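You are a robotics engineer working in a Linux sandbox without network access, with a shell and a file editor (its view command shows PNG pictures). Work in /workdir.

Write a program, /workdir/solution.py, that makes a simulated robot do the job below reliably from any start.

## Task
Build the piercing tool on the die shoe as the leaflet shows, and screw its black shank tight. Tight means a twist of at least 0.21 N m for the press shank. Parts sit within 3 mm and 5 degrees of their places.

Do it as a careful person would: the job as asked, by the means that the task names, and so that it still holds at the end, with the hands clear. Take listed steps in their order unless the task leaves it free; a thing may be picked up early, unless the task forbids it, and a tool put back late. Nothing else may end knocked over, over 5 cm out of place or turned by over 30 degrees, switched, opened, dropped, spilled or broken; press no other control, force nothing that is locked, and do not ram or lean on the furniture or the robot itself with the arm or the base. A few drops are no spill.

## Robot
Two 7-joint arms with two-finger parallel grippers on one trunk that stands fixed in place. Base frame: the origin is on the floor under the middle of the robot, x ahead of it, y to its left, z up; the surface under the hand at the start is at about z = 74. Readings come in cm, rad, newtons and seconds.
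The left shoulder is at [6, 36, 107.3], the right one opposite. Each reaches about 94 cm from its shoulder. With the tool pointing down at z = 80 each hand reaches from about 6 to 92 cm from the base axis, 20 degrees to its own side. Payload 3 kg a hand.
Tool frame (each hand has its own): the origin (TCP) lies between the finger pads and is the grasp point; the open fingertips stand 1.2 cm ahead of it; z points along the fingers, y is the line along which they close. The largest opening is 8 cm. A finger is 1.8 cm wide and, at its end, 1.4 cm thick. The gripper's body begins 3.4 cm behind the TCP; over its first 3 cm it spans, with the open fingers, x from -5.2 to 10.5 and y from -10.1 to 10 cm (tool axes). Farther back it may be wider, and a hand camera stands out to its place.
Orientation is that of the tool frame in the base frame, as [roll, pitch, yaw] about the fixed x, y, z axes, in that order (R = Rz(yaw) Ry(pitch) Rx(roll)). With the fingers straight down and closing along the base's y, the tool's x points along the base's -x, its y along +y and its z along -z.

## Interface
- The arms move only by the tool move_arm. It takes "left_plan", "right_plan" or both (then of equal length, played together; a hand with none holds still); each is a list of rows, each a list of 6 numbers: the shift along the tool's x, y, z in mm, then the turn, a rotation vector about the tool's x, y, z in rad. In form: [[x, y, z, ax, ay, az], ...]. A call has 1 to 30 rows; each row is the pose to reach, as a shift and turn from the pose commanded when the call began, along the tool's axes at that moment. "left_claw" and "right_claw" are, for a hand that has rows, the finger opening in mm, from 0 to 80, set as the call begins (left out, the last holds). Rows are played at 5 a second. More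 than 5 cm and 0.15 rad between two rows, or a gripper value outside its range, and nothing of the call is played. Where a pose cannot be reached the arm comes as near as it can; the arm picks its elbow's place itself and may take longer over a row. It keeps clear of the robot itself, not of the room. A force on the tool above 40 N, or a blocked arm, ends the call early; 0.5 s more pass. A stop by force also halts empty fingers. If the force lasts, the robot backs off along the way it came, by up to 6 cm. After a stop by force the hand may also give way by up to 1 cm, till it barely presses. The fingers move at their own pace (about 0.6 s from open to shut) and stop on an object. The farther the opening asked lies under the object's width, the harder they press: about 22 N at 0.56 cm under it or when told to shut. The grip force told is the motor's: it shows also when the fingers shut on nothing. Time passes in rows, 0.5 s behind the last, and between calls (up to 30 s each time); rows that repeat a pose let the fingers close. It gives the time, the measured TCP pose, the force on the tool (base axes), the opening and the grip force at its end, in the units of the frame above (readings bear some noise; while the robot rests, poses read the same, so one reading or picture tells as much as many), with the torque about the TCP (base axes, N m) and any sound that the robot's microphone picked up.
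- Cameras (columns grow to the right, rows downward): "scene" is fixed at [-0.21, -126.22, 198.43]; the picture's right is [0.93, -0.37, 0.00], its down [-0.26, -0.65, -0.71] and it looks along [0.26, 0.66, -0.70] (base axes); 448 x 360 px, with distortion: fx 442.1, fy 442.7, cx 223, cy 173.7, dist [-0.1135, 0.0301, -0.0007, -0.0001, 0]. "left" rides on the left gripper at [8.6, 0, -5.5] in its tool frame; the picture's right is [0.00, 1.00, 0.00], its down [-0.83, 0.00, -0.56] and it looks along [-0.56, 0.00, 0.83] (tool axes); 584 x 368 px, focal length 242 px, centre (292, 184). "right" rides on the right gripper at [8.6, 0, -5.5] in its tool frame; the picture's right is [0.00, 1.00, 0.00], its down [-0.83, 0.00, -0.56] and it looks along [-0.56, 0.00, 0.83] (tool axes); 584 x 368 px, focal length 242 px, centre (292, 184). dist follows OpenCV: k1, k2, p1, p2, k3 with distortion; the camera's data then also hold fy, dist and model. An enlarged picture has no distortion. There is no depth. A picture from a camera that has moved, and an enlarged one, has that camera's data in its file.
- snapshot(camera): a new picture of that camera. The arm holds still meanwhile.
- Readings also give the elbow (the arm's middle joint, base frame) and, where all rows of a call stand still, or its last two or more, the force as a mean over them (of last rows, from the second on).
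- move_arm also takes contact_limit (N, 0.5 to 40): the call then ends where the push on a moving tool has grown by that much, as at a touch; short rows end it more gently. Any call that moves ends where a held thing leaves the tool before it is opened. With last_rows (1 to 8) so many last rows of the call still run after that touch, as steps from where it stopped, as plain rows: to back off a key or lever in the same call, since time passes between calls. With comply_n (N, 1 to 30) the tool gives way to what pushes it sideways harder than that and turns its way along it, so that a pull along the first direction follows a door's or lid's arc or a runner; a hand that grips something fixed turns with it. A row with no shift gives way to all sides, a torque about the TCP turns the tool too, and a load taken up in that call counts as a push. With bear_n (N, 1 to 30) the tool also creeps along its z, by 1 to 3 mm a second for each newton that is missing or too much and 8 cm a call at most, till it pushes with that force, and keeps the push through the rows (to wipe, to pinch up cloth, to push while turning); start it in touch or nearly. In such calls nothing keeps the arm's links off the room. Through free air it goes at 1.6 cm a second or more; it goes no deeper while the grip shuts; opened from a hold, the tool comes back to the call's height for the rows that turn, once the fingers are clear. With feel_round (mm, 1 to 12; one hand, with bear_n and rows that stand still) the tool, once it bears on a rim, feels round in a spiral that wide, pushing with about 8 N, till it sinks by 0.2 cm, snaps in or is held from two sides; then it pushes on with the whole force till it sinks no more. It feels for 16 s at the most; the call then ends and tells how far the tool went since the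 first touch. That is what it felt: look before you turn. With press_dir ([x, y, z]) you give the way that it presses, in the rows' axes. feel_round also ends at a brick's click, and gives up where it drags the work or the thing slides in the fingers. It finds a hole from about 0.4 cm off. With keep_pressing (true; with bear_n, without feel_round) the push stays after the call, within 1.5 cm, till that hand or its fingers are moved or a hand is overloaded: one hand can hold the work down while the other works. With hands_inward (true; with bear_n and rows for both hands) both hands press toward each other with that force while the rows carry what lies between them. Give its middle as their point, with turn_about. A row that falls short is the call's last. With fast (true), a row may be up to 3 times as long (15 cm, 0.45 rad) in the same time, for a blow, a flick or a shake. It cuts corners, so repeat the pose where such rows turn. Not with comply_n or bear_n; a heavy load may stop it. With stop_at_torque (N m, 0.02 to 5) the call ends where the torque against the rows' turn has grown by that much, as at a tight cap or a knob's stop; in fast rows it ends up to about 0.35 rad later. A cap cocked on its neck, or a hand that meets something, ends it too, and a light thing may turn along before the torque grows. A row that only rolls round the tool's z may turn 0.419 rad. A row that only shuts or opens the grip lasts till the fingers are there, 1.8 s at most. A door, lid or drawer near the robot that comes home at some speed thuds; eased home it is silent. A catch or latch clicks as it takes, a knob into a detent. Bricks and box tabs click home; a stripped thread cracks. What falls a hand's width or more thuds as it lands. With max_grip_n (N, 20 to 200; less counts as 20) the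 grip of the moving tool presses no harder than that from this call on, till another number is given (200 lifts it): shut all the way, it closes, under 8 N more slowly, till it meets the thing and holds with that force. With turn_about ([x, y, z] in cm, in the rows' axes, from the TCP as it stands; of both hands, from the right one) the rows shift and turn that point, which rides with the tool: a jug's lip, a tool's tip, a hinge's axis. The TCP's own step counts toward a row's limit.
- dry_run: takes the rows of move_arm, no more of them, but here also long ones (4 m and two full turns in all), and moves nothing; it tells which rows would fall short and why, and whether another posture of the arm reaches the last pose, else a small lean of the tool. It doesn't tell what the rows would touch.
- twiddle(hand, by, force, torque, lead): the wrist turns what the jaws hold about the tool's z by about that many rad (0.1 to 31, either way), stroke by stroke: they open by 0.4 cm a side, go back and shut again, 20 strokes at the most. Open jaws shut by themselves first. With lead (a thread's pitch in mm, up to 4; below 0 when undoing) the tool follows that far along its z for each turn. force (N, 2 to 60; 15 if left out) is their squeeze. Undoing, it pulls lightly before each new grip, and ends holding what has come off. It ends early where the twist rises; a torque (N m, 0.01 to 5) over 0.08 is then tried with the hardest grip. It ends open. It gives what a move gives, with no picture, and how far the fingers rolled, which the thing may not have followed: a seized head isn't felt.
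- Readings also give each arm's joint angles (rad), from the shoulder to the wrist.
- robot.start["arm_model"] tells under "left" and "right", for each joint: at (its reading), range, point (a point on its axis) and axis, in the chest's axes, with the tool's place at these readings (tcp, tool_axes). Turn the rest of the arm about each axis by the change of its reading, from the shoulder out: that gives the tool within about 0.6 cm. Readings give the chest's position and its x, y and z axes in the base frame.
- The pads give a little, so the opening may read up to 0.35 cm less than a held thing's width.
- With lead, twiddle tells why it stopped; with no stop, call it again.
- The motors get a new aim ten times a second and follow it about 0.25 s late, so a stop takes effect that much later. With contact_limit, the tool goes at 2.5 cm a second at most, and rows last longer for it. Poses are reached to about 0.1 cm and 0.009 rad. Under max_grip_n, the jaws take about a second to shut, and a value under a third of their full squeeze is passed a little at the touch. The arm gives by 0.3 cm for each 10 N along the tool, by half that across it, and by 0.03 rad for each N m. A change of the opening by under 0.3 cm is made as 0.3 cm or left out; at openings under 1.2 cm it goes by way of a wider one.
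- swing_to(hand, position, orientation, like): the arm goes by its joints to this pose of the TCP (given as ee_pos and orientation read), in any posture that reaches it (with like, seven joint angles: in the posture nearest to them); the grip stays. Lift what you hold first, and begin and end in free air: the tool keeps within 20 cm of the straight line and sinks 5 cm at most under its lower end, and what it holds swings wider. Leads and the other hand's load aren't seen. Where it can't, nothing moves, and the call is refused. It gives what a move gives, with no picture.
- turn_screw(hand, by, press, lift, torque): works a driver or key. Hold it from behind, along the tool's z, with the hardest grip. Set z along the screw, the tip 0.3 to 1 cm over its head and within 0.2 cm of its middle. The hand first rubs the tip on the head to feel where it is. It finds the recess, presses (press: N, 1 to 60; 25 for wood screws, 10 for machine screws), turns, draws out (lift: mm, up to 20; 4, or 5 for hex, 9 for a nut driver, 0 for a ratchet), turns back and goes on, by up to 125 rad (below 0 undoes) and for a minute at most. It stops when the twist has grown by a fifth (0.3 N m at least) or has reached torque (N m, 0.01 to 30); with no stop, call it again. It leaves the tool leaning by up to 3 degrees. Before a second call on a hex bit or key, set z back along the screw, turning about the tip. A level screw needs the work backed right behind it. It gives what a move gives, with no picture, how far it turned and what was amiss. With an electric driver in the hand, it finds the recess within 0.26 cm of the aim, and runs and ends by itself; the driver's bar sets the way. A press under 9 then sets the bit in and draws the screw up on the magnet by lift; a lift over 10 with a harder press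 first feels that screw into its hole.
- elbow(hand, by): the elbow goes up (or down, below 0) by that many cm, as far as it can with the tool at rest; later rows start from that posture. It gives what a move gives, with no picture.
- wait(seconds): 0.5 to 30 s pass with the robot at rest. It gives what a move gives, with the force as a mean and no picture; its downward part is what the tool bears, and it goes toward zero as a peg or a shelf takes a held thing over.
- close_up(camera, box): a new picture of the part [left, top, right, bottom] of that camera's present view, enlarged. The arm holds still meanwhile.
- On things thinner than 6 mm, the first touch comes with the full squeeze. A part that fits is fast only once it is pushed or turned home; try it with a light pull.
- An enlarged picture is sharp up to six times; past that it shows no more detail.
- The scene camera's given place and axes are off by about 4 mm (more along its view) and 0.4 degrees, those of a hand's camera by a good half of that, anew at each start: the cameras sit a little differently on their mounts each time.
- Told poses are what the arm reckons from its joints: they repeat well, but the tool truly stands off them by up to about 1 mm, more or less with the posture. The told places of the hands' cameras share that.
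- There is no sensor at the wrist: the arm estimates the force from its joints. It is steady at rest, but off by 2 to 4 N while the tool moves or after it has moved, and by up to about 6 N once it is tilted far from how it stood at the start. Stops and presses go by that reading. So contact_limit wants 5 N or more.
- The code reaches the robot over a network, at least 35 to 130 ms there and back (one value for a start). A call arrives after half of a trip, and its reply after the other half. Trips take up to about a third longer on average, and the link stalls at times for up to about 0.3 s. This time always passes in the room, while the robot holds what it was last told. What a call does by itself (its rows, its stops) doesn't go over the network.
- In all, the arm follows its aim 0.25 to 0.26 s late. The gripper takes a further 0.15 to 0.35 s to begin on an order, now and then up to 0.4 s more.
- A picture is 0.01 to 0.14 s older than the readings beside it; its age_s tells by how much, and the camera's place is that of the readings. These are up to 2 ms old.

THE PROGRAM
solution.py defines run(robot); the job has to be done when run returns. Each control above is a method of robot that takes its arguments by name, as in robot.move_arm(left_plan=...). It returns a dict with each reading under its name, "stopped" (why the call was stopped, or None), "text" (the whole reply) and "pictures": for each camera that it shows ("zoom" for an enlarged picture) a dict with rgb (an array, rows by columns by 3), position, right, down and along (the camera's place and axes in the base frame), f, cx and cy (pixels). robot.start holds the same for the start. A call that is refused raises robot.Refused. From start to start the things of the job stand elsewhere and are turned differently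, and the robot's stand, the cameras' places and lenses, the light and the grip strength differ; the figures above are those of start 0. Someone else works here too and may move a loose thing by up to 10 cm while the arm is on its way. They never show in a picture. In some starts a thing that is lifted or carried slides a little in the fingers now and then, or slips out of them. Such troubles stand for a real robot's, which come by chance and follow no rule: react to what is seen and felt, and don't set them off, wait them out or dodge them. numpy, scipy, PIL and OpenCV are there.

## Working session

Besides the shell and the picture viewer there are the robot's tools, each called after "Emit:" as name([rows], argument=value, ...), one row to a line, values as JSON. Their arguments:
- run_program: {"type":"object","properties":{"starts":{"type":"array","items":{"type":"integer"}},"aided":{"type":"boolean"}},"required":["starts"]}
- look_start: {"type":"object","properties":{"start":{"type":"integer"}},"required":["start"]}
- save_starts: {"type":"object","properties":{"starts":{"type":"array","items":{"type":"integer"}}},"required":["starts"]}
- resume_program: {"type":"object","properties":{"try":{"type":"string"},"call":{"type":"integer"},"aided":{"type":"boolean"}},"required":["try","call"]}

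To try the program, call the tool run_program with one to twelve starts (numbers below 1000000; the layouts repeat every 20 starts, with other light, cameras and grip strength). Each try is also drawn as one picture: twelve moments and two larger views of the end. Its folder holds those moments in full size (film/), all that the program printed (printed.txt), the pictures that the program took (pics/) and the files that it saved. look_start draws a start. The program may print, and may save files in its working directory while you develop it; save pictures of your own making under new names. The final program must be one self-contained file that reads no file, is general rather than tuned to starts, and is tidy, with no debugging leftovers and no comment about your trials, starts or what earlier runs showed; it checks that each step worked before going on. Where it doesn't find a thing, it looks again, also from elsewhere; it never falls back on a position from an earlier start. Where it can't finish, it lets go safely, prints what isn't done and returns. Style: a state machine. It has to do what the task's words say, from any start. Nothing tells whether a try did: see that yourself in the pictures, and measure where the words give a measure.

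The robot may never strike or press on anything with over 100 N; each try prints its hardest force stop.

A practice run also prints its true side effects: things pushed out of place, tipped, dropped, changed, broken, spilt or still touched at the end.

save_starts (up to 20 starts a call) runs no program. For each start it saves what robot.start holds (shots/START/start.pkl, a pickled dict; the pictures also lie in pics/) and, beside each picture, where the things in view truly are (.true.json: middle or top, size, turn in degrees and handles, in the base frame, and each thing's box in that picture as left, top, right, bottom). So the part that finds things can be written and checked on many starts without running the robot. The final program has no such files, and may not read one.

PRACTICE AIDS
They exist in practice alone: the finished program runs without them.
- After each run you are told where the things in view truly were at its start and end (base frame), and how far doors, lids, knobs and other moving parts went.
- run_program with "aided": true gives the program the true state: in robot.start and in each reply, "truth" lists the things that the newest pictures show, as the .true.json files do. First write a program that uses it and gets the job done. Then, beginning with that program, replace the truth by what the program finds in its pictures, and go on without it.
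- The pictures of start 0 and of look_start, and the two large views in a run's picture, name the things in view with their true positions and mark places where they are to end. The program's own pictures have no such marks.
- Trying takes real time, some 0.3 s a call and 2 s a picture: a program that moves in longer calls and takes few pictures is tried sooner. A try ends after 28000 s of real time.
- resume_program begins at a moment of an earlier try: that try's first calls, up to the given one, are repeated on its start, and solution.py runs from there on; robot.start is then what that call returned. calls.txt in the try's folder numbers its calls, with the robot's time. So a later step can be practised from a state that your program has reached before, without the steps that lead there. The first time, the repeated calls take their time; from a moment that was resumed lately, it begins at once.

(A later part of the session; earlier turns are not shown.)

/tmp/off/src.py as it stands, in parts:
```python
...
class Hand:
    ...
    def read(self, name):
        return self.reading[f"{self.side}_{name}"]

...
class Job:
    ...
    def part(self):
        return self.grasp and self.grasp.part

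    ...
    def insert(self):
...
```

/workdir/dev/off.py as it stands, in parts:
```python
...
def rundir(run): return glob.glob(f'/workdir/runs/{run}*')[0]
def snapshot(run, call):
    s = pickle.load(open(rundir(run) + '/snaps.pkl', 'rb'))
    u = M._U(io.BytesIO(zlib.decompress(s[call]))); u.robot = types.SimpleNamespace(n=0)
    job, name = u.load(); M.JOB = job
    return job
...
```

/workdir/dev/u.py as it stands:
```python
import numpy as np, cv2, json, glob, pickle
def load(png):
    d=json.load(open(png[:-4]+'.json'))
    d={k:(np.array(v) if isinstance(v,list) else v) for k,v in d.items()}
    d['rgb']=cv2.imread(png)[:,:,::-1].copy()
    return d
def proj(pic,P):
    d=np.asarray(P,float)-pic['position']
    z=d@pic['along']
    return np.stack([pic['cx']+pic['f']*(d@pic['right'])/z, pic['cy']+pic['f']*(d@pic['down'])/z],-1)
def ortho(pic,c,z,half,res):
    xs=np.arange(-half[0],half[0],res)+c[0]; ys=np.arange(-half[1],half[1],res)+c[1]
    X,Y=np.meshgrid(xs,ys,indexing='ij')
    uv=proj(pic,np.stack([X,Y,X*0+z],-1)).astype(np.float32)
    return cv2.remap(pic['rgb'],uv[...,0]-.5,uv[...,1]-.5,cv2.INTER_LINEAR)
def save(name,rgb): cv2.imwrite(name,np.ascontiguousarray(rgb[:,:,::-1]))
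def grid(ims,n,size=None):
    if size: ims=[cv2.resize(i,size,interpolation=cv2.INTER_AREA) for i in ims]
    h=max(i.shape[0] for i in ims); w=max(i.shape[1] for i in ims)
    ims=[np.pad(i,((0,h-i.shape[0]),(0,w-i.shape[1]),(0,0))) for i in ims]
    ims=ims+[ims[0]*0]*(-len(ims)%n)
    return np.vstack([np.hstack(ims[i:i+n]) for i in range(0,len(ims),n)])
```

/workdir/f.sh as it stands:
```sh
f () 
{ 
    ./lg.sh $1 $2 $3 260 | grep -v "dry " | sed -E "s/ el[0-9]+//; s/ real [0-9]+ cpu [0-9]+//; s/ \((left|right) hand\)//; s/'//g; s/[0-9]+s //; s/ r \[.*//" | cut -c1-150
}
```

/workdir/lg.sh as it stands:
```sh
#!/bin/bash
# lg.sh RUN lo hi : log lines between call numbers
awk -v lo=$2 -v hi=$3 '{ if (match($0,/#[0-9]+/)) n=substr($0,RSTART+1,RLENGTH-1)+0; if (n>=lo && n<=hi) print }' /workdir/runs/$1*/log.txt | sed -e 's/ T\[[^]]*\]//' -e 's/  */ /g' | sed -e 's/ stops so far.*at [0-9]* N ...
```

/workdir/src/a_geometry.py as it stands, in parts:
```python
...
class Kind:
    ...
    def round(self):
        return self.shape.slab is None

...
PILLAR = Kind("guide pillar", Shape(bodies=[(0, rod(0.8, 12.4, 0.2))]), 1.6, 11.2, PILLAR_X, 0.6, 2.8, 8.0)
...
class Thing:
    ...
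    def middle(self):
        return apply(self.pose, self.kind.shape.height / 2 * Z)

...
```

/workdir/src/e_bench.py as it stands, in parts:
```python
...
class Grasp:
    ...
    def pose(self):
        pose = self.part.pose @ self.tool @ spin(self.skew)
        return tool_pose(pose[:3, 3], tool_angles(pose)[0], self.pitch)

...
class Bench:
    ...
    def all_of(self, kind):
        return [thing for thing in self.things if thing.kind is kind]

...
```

View /workdir/runs/037_start51/film.png

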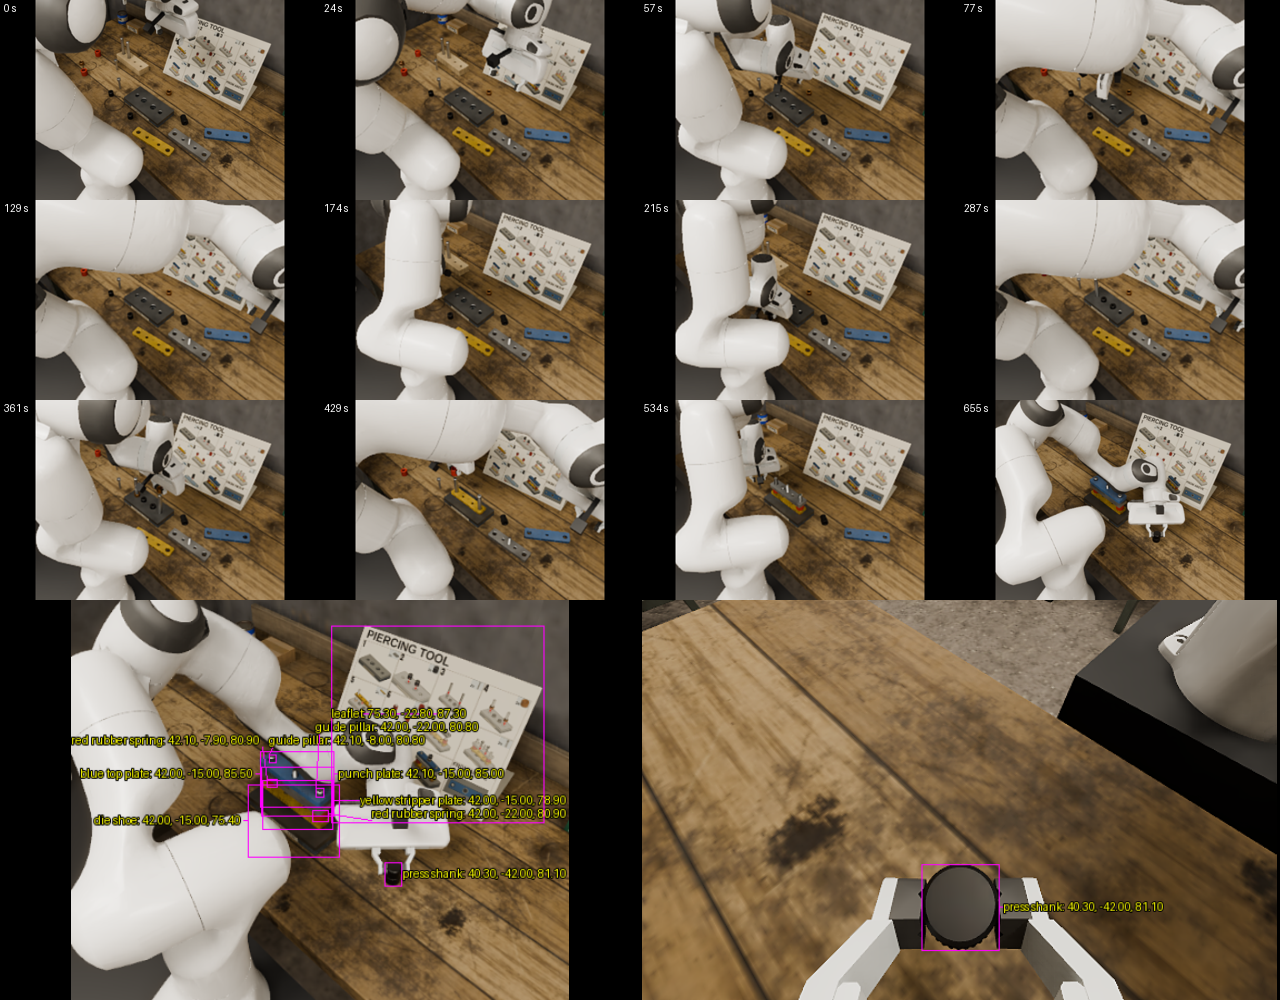

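```bash
cd /workdir && . ./f.sh; f 037_start59 158 166; ./lg.sh 037_start59 164 164 400;  echo; f 037_start55 385 412; grep -E "STOCK|IDENT" runs/037_start55/log.txt | tail -5; echo;  f 037_start50 410 416;  f 037_start50 432 453; grep -E "STOCK|IDENT" runs/037_start50/log.txt | tail -5
```

```text
 #158 l {left_claw: 28.0} p[46.65 -2.86 90.46] a[-0.75 0.5 -0.16] F[-1.2 -0.2 -0.7] o2.8 g0.1
 #159 l p[55.21 28.73 91.7 ] a[-1.06 0.7 -0.36] F[-0.4 -0.4 -0.6] o2.8 g0.0
 SEE measure guide pillar sc 0.81 n [151] at [56.28 28.58 74.54] d [ 0.09 -0.01 -0.01]
STATE take guide pillar seat #160
 #161 l p[55.25 28.77 89.27] a[-1.06 0.7 -0.36] F[0.4 0.4 1.2] o2.8 g0.1
 SEE measure guide pillar sc 0.75 n [142] at [56.34 28.53 74.53] d [ 0.06 -0.05 -0.01]
 #163 l p[55.44 28.81 88.14] a[-1.06 0.4 0.36] F[-0.2 0.2 10.8] o2.8 g0.8
 #164 l {contact_limit: 12} p[55.59 28.79 88.05] a[-1.06 0. 1.26] F[-0.4 -0.7 0.7] o2.8 g0.1 stopped in row 3: contact
SETBACK the arm was stopped on its way
STATE recover guide pillar seat #164
 #165 l {left_claw: 28.0} p[55.62 28.78 88.1 ] a[-1.06 0. 1.26] F[-0.2 -0.5 0.6] o2.8 g0.1
 #166 l p[ 55.66 28.81 100. ] a[-1.06 -0.2 1.26] F[-0.8 -0.5 -0.4] o2.8 g0.1
 #164 287s l {'contact_limit': 12} p[55.59 28.79 88.05] a[-1.06 0. 1.26] F[-0.4 -0.7 0.7] o2.8 g0.1 el137 stopped in row 3 (left hand): contact
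SETBACK the arm was stopped on its way
STATE recover guide pillar seat #164 real 429 cpu 76

 #385 r p[ 45.16 -15.32 78.4 ] a[ 2.06 0.2 -0.16] F[ 0. -1.7 1.4] o3.67 g0.2
 #386 r {contact_limit: 12} p[ 45.14 -15.31 75.45] a[2.06 0.2 0.06] F[ 0.5 0.7 -0.4] o3.67 g0.0
 #387 r {right_claw: 0.0, max_grip_n: 200} p[ 45.14 -15.32 75.46] a[ 2.06 0. -0.16] F[ 0.5 0.6 -0.3] o2.41 g31.0
 #388 r p[ 45.08 -15.4 78.95] a[2.06 0. 0.06] F[-1.4 -0.9 -2.1] o2.41 g31.4
STATE put_down press shank move #388
 #390 r p[ 54.45 -15.59 76.67] a[ 2.75 0. -0.36] F[ 0.2 -0.5 -1.6] o2.41 g30.8
 #391 r {contact_limit: 8} p[ 54.45 -15.6 75.42] a[ 2.75 0. -0.36] F[-1.5 -0.8 0.5] o2.41 g30.9
 #392 r {right_claw: 32.0} p[ 54.45 -15.6 75.42] a[ 2.75 0. -0.36] F[-0.5 -0.5 -2.6] o3.2 g0.0
 #393 r p[ 54.49 -15.62 91.43] a[ 2.75 0. -0.36] F[-1.2 -0.3 -0.5] o3.2 g0.0
STATE next_step press shank move #393
STATE approach press shank move #394
 #395 r {right_claw: 37.0} p[ 54.49 -15.62 91.41] a[ 2.75 0. -0.36] F[-1.2 -0.3 -0.6] o3.71 g0.0
 #396 r p[ 54.48 -15.59 88.95] a[2.75 0. 0.56] F[ 1.7 0.8 -1.8] o3.71 g0.0
 SEE measure press shank sc 0.61 n [215] at [ 57.23 -17.04 75.47] d [-0.18 -0.24 -0.02]
STATE take press shank move #397
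 #398 r p[ 54.34 -15.72 79.9 ] a[ 2.73 -0.3 -0.16] F[-2.6 -2.2 -0.2] o3.71 g0.0
 SEE measure press shank sc 0.77 n [201] at [ 57.27 -17.07 75.46] d [ 0.03 -0.02 -0.01]
 #400 r p[ 54.38 -15.7 78.41] a[ 2.73 -0.3 -0.36] F[ 0.5 -1.1 -0.5] o3.71 g0.1
 #401 r {contact_limit: 12} p[ 54.36 -15.83 75.44] a[ 2.72 -0.4 0.56] F[ 0.3 -0.6 -1. ] o3.71 g0.0
 #402 r {right_claw: 0.0, max_grip_n: 200} p[ 54.35 -15.83 75.45] a[ 2.72 -0.4 0.56] F[ 0.3 -0.6 -1. ] o2.41 g30.7
 #403 r p[ 54.34 -15.79 78.94] a[ 2.72 -0.5 0.56] F[-0.8 -0.5 -2.4] o2.41 g31.7
STATE put_down press shank move #403
 #405 r p[54.38 -1.03 76.66] a[ 3.14 -0.2 0.56] F[-1.1 0.2 -2.1] o2.41 g31.1
 #406 r {contact_limit: 8} p[54.41 -1. 75.44] a[ 3.14 -0.2 0.36] F[-2.9 -0.9 3.5] o2.41 g30.7
 #407 r {right_claw: 32.0} p[54.41 -0.99 75.44] a[ 3.14 -0.2 0.56] F[-1.2 -0.3 0. ] o3.2 g0.2
 #408 r p[54.41 -1.05 91.38] a[3.14 0. 0.56] F[-0.6 -0.3 -2.1] o3.2 g0.0
STATE next_step press shank move #408
STATE approach press shank move #409
 #410 r {right_claw: 37.0} p[54.41 -1.05 91.37] a[ 3.14 -0.2 0.56] F[-0.5 -0.3 -2. ] o3.71 g0.1
 #411 r p[54.33 -0.97 88.94] a[ 3.14 -0.2 0.56] F[ 0.3 0. -0.3] o3.71 g0.0
 SEE measure press shank sc 0.20 n [215] at [56.93 -0.87 75.49] d [-0.64 0.17 0. ]
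SETBACK the press shank is not where it was
STATE recover press shank move #412
  IDENT [66.5 37.9 77.2] piercing punch [66.6 37.9 77.2] axis [0. 0. 1.]
  STOCK gone new doubts shankL[55.2,2.2,75.3] shank[54.1,1.9,76.0]
  IDENT [55.2  2.2 75.3] press shank [55.3  2.1 75.3] axis [-0.98 -0.18 -0.07]
  STOCK gone new doubts shankL[63.5,29.8,75.4] shankL[45.3,7.7,78.2] shank[64.6,31.0,76.0] shank[62.3,30.0,76.0]
  IDENT [63.5 29.8 75.4] press shank [63.6 29.8 75.4] axis [-0.81 -0.58 -0.07]

 #410 r p[46.95 -5. 92.16] a[ 1.57 -0.5 0.06] F[ 0.6 -0.8 -1. ] o5.09 g0.1
STATE check blue top plate seat #410
 SEE height_over_seat blue top plate sc 0.84 n [171, 147] at [47.01 -5.04 84.91] d [ 0. -0.05 0.08]
STATE next_step blue top plate seat #412
STATE approach press shank move #413
 #414 r {right_claw: 37.0} p[46.95 -4.99 92.16] a[ 1.57 -0.5 0.06] F[ 0.5 -0.8 -0.9] o3.68 g0.1
 #415 r p[56.05 -5.23 88.95] a[-3.14 0.4 -0.04] F[-0.4 0.5 -1.3] o3.68 g0.0
 SEE measure press shank sc 0.18 n [214] at [58.93 -4.74 75.49] d [-0.29 0.55 -0. ]
SETBACK the press shank is not where it was
STATE recover press shank move #416
STATE inspect #432
STATE next_step #432
STATE approach press shank move #433
 #434 r {right_claw: 37.0} p[ 55.57 -16.18 100.25] a[-0. 29.8 -0.04] F[ 0.3 -0.4 0.6] o3.68 g0.0
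 #435 r p[56.01 -7.31 89.06] a[3.04 0.2 0.16] F[-0.4 -0.2 -1. ] o3.68 g0.1
 SEE measure press shank sc 0.68 n [214] at [59.14 -7.67 75.48] d [-0.03 -0.04 -0.02]
STATE take press shank move #436
 #437 r p[55.88 -7.35 79.91] a[ 3.03 -0.2 0.36] F[-0.6 0. -0.1] o3.68 g0.0
 SEE measure press shank sc 0.63 n [201] at [59.18 -7.71 75.49] d [ 0.03 -0.03 0.01]
 #439 r p[55.99 -7.27 78.5 ] a[ 3.03 -0.2 0.16] F[ 0.4 0.8 -1. ] o3.68 g0.0
 #440 r {contact_limit: 12} p[55.93 -7.35 75.41] a[ 3.03 -0.4 0.36] F[-0.4 -1.2 0.4] o3.68 g0.0
 #441 r {right_claw: 0.0, max_grip_n: 200} p[55.97 -7.37 75.43] a[ 3.03 -0.2 -0.46] F[ 1.4 -0.7 -1.2] o2.43 g32.7
 #442 r p[55.95 -7.45 78.93] a[ 3.03 -0.2 -0.46] F[ 0.3 -0.6 -3. ] o2.43 g32.1
STATE put_down press shank move #442
 #444 r p[38.1 21.21 76.66] a[-2.75 -0.4 -0.36] F[-0.3 -0.5 -0.4] o2.43 g32.3
 #445 r {contact_limit: 8} p[38.1 21.22 75.45] a[-2.75 -0.2 -0.36] F[ 0.5 -3. 2. ] o2.43 g32.0
 #446 r {right_claw: 32.0} p[38.11 21.21 75.24] a[-2.75 -0.2 -0.36] F[ 0. -1.9 0.3] o3.23 g0.1
 #447 r p[38.08 21.19 91.47] a[-2.75 -0.2 -0.36] F[-1.4 -0.4 -1.7] o3.23 g0.2
STATE next_step press shank move #447
STATE approach press shank move #450
 #451 r {right_claw: 37.0} p[38.07 21.2 91.45] a[-2.75 -0.2 -0.36] F[-1.4 -1. -1.5] o3.71 g0.0
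 #452 r p[38.14 21.19 88.94] a[-2.75 -0.2 -0.36] F[-0.1 0. -0.7] o3.71 g0.0
 SEE measure press shank sc 0.28 n [215] at [41.58 20.84 75.5 ] d [ 0.49 -1.62 0. ]
SETBACK the press shank is not where it was
STATE recover press shank move #453
  STOCK gone new plate[30.3,-6.1,74.5] doubts
  STOCK gone new doubts shankL[57.1,-7.3,75.4] shank[55.7,-5.7,76.0] shank[55.8,-8.9,76.0] shank[51.2,1.3,78.8]
  IDENT [57.1 -7.3 75.4] press shank [57.2 -7.4 75.4] axis [-0.99  0.1  -0.07]
  STOCK gone new doubts shankL[39.6,20.0,75.4] shankL[50.8,3.0,78.2] shankL[24.2,37.1,75.4] shank[20.9,26.7,76.0]
  IDENT [39.6 20.  75.4] press shank [39.7 20.  75.4] axis [-0.95 -0.3  -0.07]
```

```bash
cd /workdir && grep -E "STOCK|IDENT|SETB" runs/037_start59/log.txt | head -12 | cut -c1-200; grep -hE "IDENT" runs/037_start5[0134]/log.txt | cut -c1-200; grep -h "SEE measure guide" runs/037*/log.txt | cut -c1-130 | head -30
```

```text
  IDENT [56.4 33.4 80.7] guide pillar [56.4 33.4 80.8] axis [0. 0. 1.]
  IDENT [51.7 18.7 77.1] piercing punch [51.7 18.8 77.2] axis [0. 0. 1.]
  IDENT [60.5  9.  75.3] press shank [60.4  9.1 75.4] axis [-0.64 -0.77 -0.07]
SETBACK the die button is not where it was
  STOCK gone new button[31.8,-8.5,75.1] doubts
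SETBACK the arm was stopped on its way
  STOCK gone new pillar[56.3,28.6,80.7] doubts
SETBACK the arm was stopped on its way
SETBACK the arm was stopped on its way
SETBACK the arm was stopped on its way
SETBACK the arm was stopped on its way
SETBACK the arm was stopped on its way
  IDENT [58.9 35.4 77.2] piercing punch [58.9 35.4 77.3] axis [ 0. -0.  1.]
  IDENT [47.6 26.3 77.2] piercing punch [47.6 26.3 77.2] axis [ 0. -0.  1.]
  IDENT [ 37.3 -10.1  75.4] press shank [ 37.4 -10.1  75.5] axis [ 0.81 -0.59 -0.07]
  IDENT [57.1 -7.3 75.4] press shank [57.2 -7.4 75.4] axis [-0.99  0.1  -0.07]
  IDENT [39.6 20.  75.4] press shank [39.7 20.  75.4] axis [-0.95 -0.3  -0.07]
  IDENT [41.2  3.3 77.1] piercing punch [41.1  3.3 77.1] axis [ 0. -0.  1.]
  IDENT [48.9 15.3 77.1] piercing punch [48.8 15.3 77.2] axis [ 0. -0.  1.]
  IDENT [ 47.  -30.9  75.3] press shank [ 46.9 -30.9  75.4] axis [ 0.59  0.8  -0.07]
  IDENT [60.4  4.1 77.2] piercing punch [60.5  4.2 77.2] axis [0. 0. 1.]
  IDENT [ 44.1 -22.5  75.4] press shank [ 44.1 -22.5  75.5] axis [ 0.74  0.67 -0.07]
  IDENT [ 73.8 -17.1  77.2] piercing punch [ 73.9 -17.1  77.3] axis [ 0. -0.  1.]
  IDENT [ 69.7 -13.6  75.4] press shank [ 69.7 -13.6  75.4] axis [ 0.39  0.92 -0.07]
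  IDENT [41.  12.1 77.2] piercing punch [41.1 12.1 77.2] axis [0. 0. 1.]
  IDENT [ 60.9 -14.9  77.2] piercing punch [ 61.  -14.8  77.2] axis [ 0. -0.  1.]
  SEE measure guide pillar sc 0.88 n [151] at [60.38 23.04 74.64] d [ 0.09 -0.06 -0.01] r [-0.83 -0.75  0.  ]
  SEE measure guide pillar sc 0.81 n [151] at [60.38 22.99 74.62] d [ 0.   -0.05 -0.02] r [-0.35 -0.27 -0.  ]
  SEE measure guide pillar sc 0.84 n [151] at [60.04 27.84 74.63] d [ 0.02 -0.05 -0.01] r [-0.79 -0.69  0.  ]
  SEE measure guide pillar sc 0.86 n [151] at [60.06 27.76 74.62] d [ 0.02 -0.09 -0.01] r [-0.42 -0.27  0.  ]
  SEE measure guide pillar sc 0.84 n [151] at [57.28 19.87 74.57] d [-0.03  0.04 -0.  ] r [-0.51 -0.04  0.  ]
  SEE measure guide pillar sc 0.82 n [151] at [57.29 19.84 74.56] d [ 0.   -0.03 -0.01] r [-0.16 -0.06  0.  ]
  SEE measure guide pillar sc 0.87 n [151] at [57.03 15.05 74.57] d [-0.05 -0.04 -0.01] r [-0.65 -0.07  0.  ]
  SEE measure guide pillar sc 0.89 n [151] at [57.06 15.04 74.55] d [ 0.03 -0.01 -0.01] r [-0.05 -0.11  0.  ]
  SEE measure guide pillar sc 0.84 n [151] at [70.54 22.18 74.66] d [ 0.05  0.03 -0.  ] r [-0.43 -0.14 -0.  ]
  SEE measure guide pillar sc 0.82 n [151] at [70.54 22.14 74.65] d [-0.   -0.04 -0.01] r [-0.23 -0.07 -0.  ]
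  SEE measure guide pillar sc 0.83 n [151] at [69.83 17.46 74.66] d [ 0.09  0.   -0.  ] r [-0.36 -0.14 -0.  ]
  SEE measure guide pillar sc 0.80 n [151] at [69.83 17.36 74.65] d [-0.  -0.1 -0. ] r [-0.26 -0.06 -0.  ]
  SEE measure guide pillar sc 0.86 n [151] at [66.05 25.69 74.6 ] d [ 0.03 -0.02 -0.01] r [-0.2  -0.19 -0.  ]
  SEE measure guide pillar sc 0.78 n [151] at [66.08 25.68 74.6 ] d [ 0.03 -0.   -0.  ] r [ 0.1  -0.04 -0.  ]
  SEE measure guide pillar sc 0.90 n [151] at [65.54 30.44 74.61] d [ 0.05 -0.02 -0.  ] r [-0.11 -0.13 -0.  ]
  SEE measure guide pillar sc 0.85 n [151] at [65.53 30.44 74.6 ] d [-0.01  0.   -0.01] r [0.04 0.01 0.  ]
  SEE measure guide pillar sc 0.81 n [151] at [45.24 32.8  74.59] d [ 0.07 -0.05 -0.01] r [-0.59 -0.52 -0.  ]
  SEE measure guide pillar sc 0.78 n [151] at [45.25 32.75 74.58] d [ 0.   -0.04 -0.01] r [-0.24 -0.13 -0.  ]
  SEE measure guide pillar sc 0.81 n [151] at [44.92 37.61 74.53] d [-0.06  0.02 -0.  ] r [-0.09 -0.26  0.  ]
  SEE measure guide pillar sc 0.83 n [151] at [44.96 37.6  74.53] d [ 0.04 -0.    0.  ] r [ 0.08 -0.04  0.  ]
  SEE measure guide pillar sc 0.81 n [151] at [56.28 28.58 74.54] d [ 0.09 -0.01 -0.01] r [-0.53 -0.09  0.  ]
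  SEE measure guide pillar sc 0.75 n [142] at [56.34 28.53 74.53] d [ 0.06 -0.05 -0.01] r [-0.32 -0.17  0.  ]
  SEE measure guide pillar sc 0.85 n [153] at [56.43 33.36 74.56] d [ 0.02 -0.07 -0.01] r [-0.53  0.14 -0.  ]
  SEE measure guide pillar sc 0.81 n [153] at [56.45 33.36 74.55] d [ 0.03  0.01 -0.02] r [-0.13 -0.1   0.  ]
  SEE measure guide pillar sc 0.85 n [151] at [56.3  28.55 74.54] d [ 0.02 -0.05 -0.01] r [-0.57 -0.31 -0.  ]
  SEE measure guide pillar sc 0.84 n [151] at [56.32 28.55 74.53] d [ 0.03 -0.   -0.01] r [-0.08  0.01 -0.  ]
```

```bash
cd /workdir && cat fs.py; python3 fs.py 037_start59 160 162 | tail -1; cat > /tmp/t.py <<'EOF'
import sys; sys.path.insert(0,'/workdir/dev')
from off import *
s=pickle.load(open(rundir('037_start59')+'/snaps.pkl','rb'))
for c in sorted(s):
    if 60<c<180:
        j=snapshot('037_start59',c); print(c,[(t.middle.round(2),t.pose[:3,2].round(3)) for t in j.bench.all_of(PILLAR)], j.grasp and j.part.kind is PILLAR and (j.grasp.tool[:3,3], j.grasp.pitch))
EOF
python3 /tmp/t.py | cut -c1-250 | awk '{k=$0; sub(/^[0-9]+ /,"",k); if(k!=p) print; p=k}'
```

```text
# fs.py RUN n n ... : montage of fit overlays at/after those calls
import sys,glob,cv2,numpy as np,os
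ims=[]
for a in sys.argv[1:]:
    if '_' in a: fs=sorted(glob.glob(f'/workdir/runs/{a}/fit_*_0.jpg')); continue
    f=[f for f in fs if int(os.path.basename(f)[4:8])>=int(a)][0]; ims.append(cv2.resize(cv2.imread(f),(438,276),interpolation=cv2.INTER_AREA))
while len(ims)%3: ims.append(ims[0]*0)
cv2.imwrite('/workdir/pics/m.png',np.vstack([np.hstack(ims[i:i+3]) for i in range(0,len(ims),3)]))
68 [(array([56.19, 28.59, 80.75]), array([ 0., -0.,  1.])), (array([56.41, 33.43, 80.77]), array([0., 0., 1.]))] None
76 [(array([56.19, 28.59, 80.75]), array([0., 0., 1.])), (array([56.41, 33.43, 80.77]), array([0., 0., 1.]))] None
84 [(array([56.19, 28.59, 80.75]), array([ 0., -0.,  1.])), (array([56.41, 33.43, 80.77]), array([-0.,  0.,  1.]))] None
85 [(array([56.19, 28.59, 80.75]), array([ 0., -0.,  1.])), (array([56.41, 33.43, 80.77]), array([ 0., -0.,  1.]))] False
98 [(array([56.19, 28.59, 80.75]), array([ 0., -0.,  1.])), (array([56.41, 33.43, 80.77]), array([ 0., -0.,  1.]))] None
99 [(array([56.19, 28.59, 80.75]), array([0., 0., 1.])), (array([56.41, 33.43, 80.77]), array([0., 0., 1.]))] False
130 [(array([56.19, 28.59, 80.75]), array([ 0., -0.,  1.])), (array([56.41, 33.43, 80.77]), array([-0.,  0.,  1.]))] False
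157 [(array([56.19, 28.59, 80.75]), array([ 0., -0.,  1.])), (array([56.41, 33.43, 80.77]), array([ 0., -0.,  1.]))] (array([ 0. ,  0. , 11.2]), 0.0)
160 [(array([56.27, 28.61, 80.73]), array([-0.  ,  0.01,  1.  ])), (array([56.41, 33.43, 80.77]), array([ 0., -0.,  1.]))] (array([ 0. ,  0. , 11.2]), 0.0)
164 [(array([56.32, 28.59, 80.73]), array([-0.  ,  0.01,  1.  ])), (array([56.41, 33.43, 80.77]), array([ 0., -0.,  1.]))] (array([ 0. ,  0. , 11.2]), 0.0)
172 [(array([56.41, 33.43, 80.77]), array([ 0., -0.,  1.]))] None
173 [(array([56.41, 33.43, 80.77]), array([0., 0., 1.])), (array([56.28, 28.6 , 80.75]), array([0., 0., 1.]))] (array([ 0. ,  0. , 11.2]), 0.0)
176 [(array([56.44, 33.39, 80.76]), array([0.  , 0.01, 1.  ])), (array([56.28, 28.6 , 80.75]), array([0., 0., 1.]))] (array([ 0. ,  0. , 11.2]), 0.0)
```

View /workdir/pics/m.png

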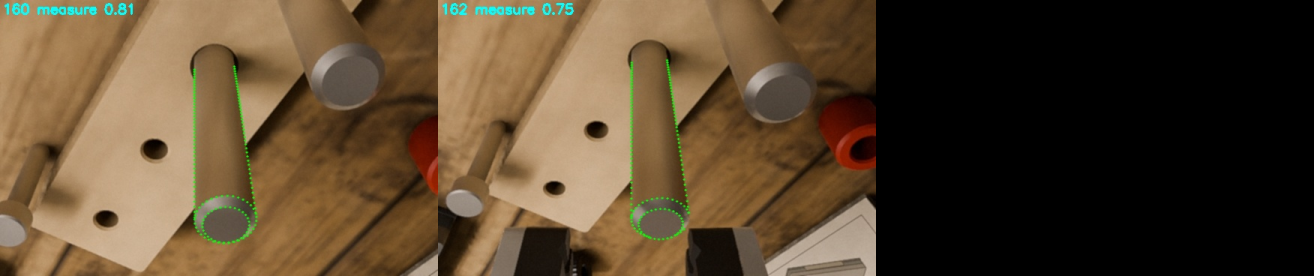

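```bash
cd /workdir && . ./f.sh; ./lg.sh 037_start59 146 161 300; sed -n 157,162p runs/037_start59/calls.txt | cut -c1-250; cat > /tmp/t.py <<'EOF'
import sys; sys.path.insert(0,'/workdir/dev')
from off import *
for c in (157,160):
    j=snapshot('037_start59',c); h=j.hand; print(c,h.aim[:3,3],h.pose[:3,3],h.read('joint angles')); print(h.reading['text'][:900])
EOF
python3 /tmp/t.py
```

```text
 #146 261s l {'bear_n': 14, 'feel_round': 2} p[46.87 -2.82 78.47] a[-0.77 -0.4 0.36] F[4.9 3. 5. ] o2.28 g29.8 el130 the left tool went since the first touch: [-0.05, -0.01, -0.53]
 #147 262s l {'left_claw': 30.999999999999996} p[46.87 -2.82 78.47] a[-0.77 -0.4 0.36] F[ 0.4 0.5 -1.7] o3.08 g0.2 el130
 #148 264s l p[46.59 -2.84 90.41] a[-0.75 -0.2 0.26] F[ 0.3 -0.3 0.4] o3.08 g0.1 el135
STATE press die button seat #148 real 401 cpu 74
 #149 266s l {'left_claw': 0.0} p[46.59 -2.84 90.4 ] a[-0.75 -0.2 0.26] F[ 0.2 -0.5 0.5] o0.0 g23.0 el135
 #150 267s l p[46.58 -2.8 79.62] a[-0.75 0.5 -0.06] F[0.1 0.4 0.6] o0.0 g23.2 el131
 #151 270s l p[46.66 -2.85 79.33] a[-0.75 0.4 0.16] F[-3.7 6.6 21.2] o0.0 g23.3 el130
 #152 271s l p[46.66 -2.84 79.25] a[-0.75 0.2 0.16] F[-3.8 6.6 21.6] o0.0 g23.1 el130
 #153 273s l p[46.65 -2.82 79.18] a[-0.75 0.2 0.06] F[-4.1 4.9 22.5] o0.0 g23.3 el130
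 #154 274s l p[46.56 -2.83 90.46] a[-0.75 0.5 -0.06] F[-1.2 -0.2 -0.9] o0.0 g23.7 el135
 #155 276s l {'left_claw': 30.999999999999996} p[46.65 -2.86 90.46] a[-0.75 0.5 -0.16] F[-1.3 -0.2 -1. ] o3.1 g0.1 el135
STATE check die button seat #155 real 420 cpu 74
 SEE height_over_seat die button sc 0.84 n [176] at [46.89 -2.84 75.57] d [-0.02 -0.04 0.02] r [0.17 0.65 0. ]
STATE next_step die button seat #156 real 421 cpu 74
STATE approach guide pillar seat #157 real 423 cpu 76
 #158 279s l {'left_claw': 28.0} p[46.65 -2.86 90.46] a[-0.75 0.5 -0.16] F[-1.2 -0.2 -0.7] o2.8 g0.1 el135
 #159 283s l p[55.21 28.73 91.7 ] a[-1.06 0.7 -0.36] F[-0.4 -0.4 -0.6] o2.8 g0.0 el138
 SEE measure guide pillar sc 0.81 n [151] at [56.28 28.58 74.54] d [ 0.09 -0.01 -0.01] r [-0.53 -0.09 0. ]
STATE take guide pillar seat #160 real 426 cpu 76
 #161 284s l p[55.25 28.77 89.27] a[-1.06 0.7 -0.36] F[0.4 0.4 1.2] o2.8 g0.1 el137
 SEE measure guide pillar sc 0.75 n [142] at [56.34 28.53 74.53] d [ 0.06 -0.05 -0.01] r [-0.32 -0.17 0. ]
157 277.3 s dry_run
158 278.6 s move_arm
159 283.3 s move_arm
160 283.3 s close_up
161 284.4 s move_arm
162 284.5 s close_up
157 [46.91 -2.8  91.45] [46.65 -2.86 90.46] [0.414, 0.298, 0.351, 2.166, -0.155, 0.707, 0.12]
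time: 275.8
left_ee_pos: [46.65, -2.86, 90.46]
left_orientation: [-3.14, -0.005, 2.393]
left_ft_force: [-1.3, -0.2, -1.0]
left_mean force: [-1.21, -0.23, -0.85]
left_torque: [0.16, -0.06, 0.01]
left_opening: 3.1
left_gripper_force: 0.1
left_joint angles: [0.414, 0.298, 0.351, 2.166, -0.155, 0.707, 0.12]
left_elbow: [20.09, 26.68, 135.18]
right_ee_pos: [38.11, -62.01, 109.3]
right_orientation: [-3.14, 0.0, -3.14]
right_ft_force: [0.1, 0.2, 0.0]
right_mean force: [0.05, 0.19, -0.03]
right_torque: [-0.04, -0.04, -0.06]
right_opening: 8.0
right_gripper_force: 0.1
right_joint angles: [0.065, -0.552, -0.663, 2.442, -0.358, 1.175, -0.382]
right_elbow: [-4.72, -41.8, 137.59]
left joints allow a turn about the tool's z of: [4.363, -2.094]
chest position: [0.02, 0.0, 107.29]
chest axes: [[1.0, 0.0, 0.0], [0.0, 1.0, 0.0], [0.0, 0.0, 1.0]]
160 [56.19 28.59 92.75] [55.21 28.73 91.7 ] [-0.11, 0.099, 0.255, 2.393, -0.045, 0.66, -0.876]
time: 283.3
left_ee_pos: [55.21, 28.73, 91.7]
left_orientation: [-3.138, -0.007, 2.086]
left_ft_force: [-0.4, -0.4, -0.6]
left_mean force: [-0.6, -0.35, -0.36]
left_torque: [0.01, -0.13, -0.17]
left_opening: 2.8
left_gripper_force: 0.0
left_joint angles: [-0.11, 0.099, 0.255, 2.393, -0.045, 0.66, -0.876]
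left_elbow: [17.2, 35.12, 137.99]
right_ee_pos: [38.11, -62.0, 109.3]
right_orientation: [-3.14, 0.0, -3.14]
right_ft_force: [0.4, 0.1, -1.0]
right_mean force: [0.05, 0.22, -1.14]
right_torque: [-0.02, 0.02, -0.05]
right_opening: 8.0
right_gripper_force: 0.1
right_joint angles: [0.065, -0.552, -0.663, 2.442, -0.358, 1.175, -0.382]
right_elbow: [-4.72, -41.8, 137.59]
left joints allow a turn about the tool's z of: [2.793, -2.967]
chest position: [0.02, 0.0, 107.29]
chest axes: [[1.0, 0.0, 0.0], [0.0, 1.0, 0.0], [0.0, 0.0, 1.0]]
```

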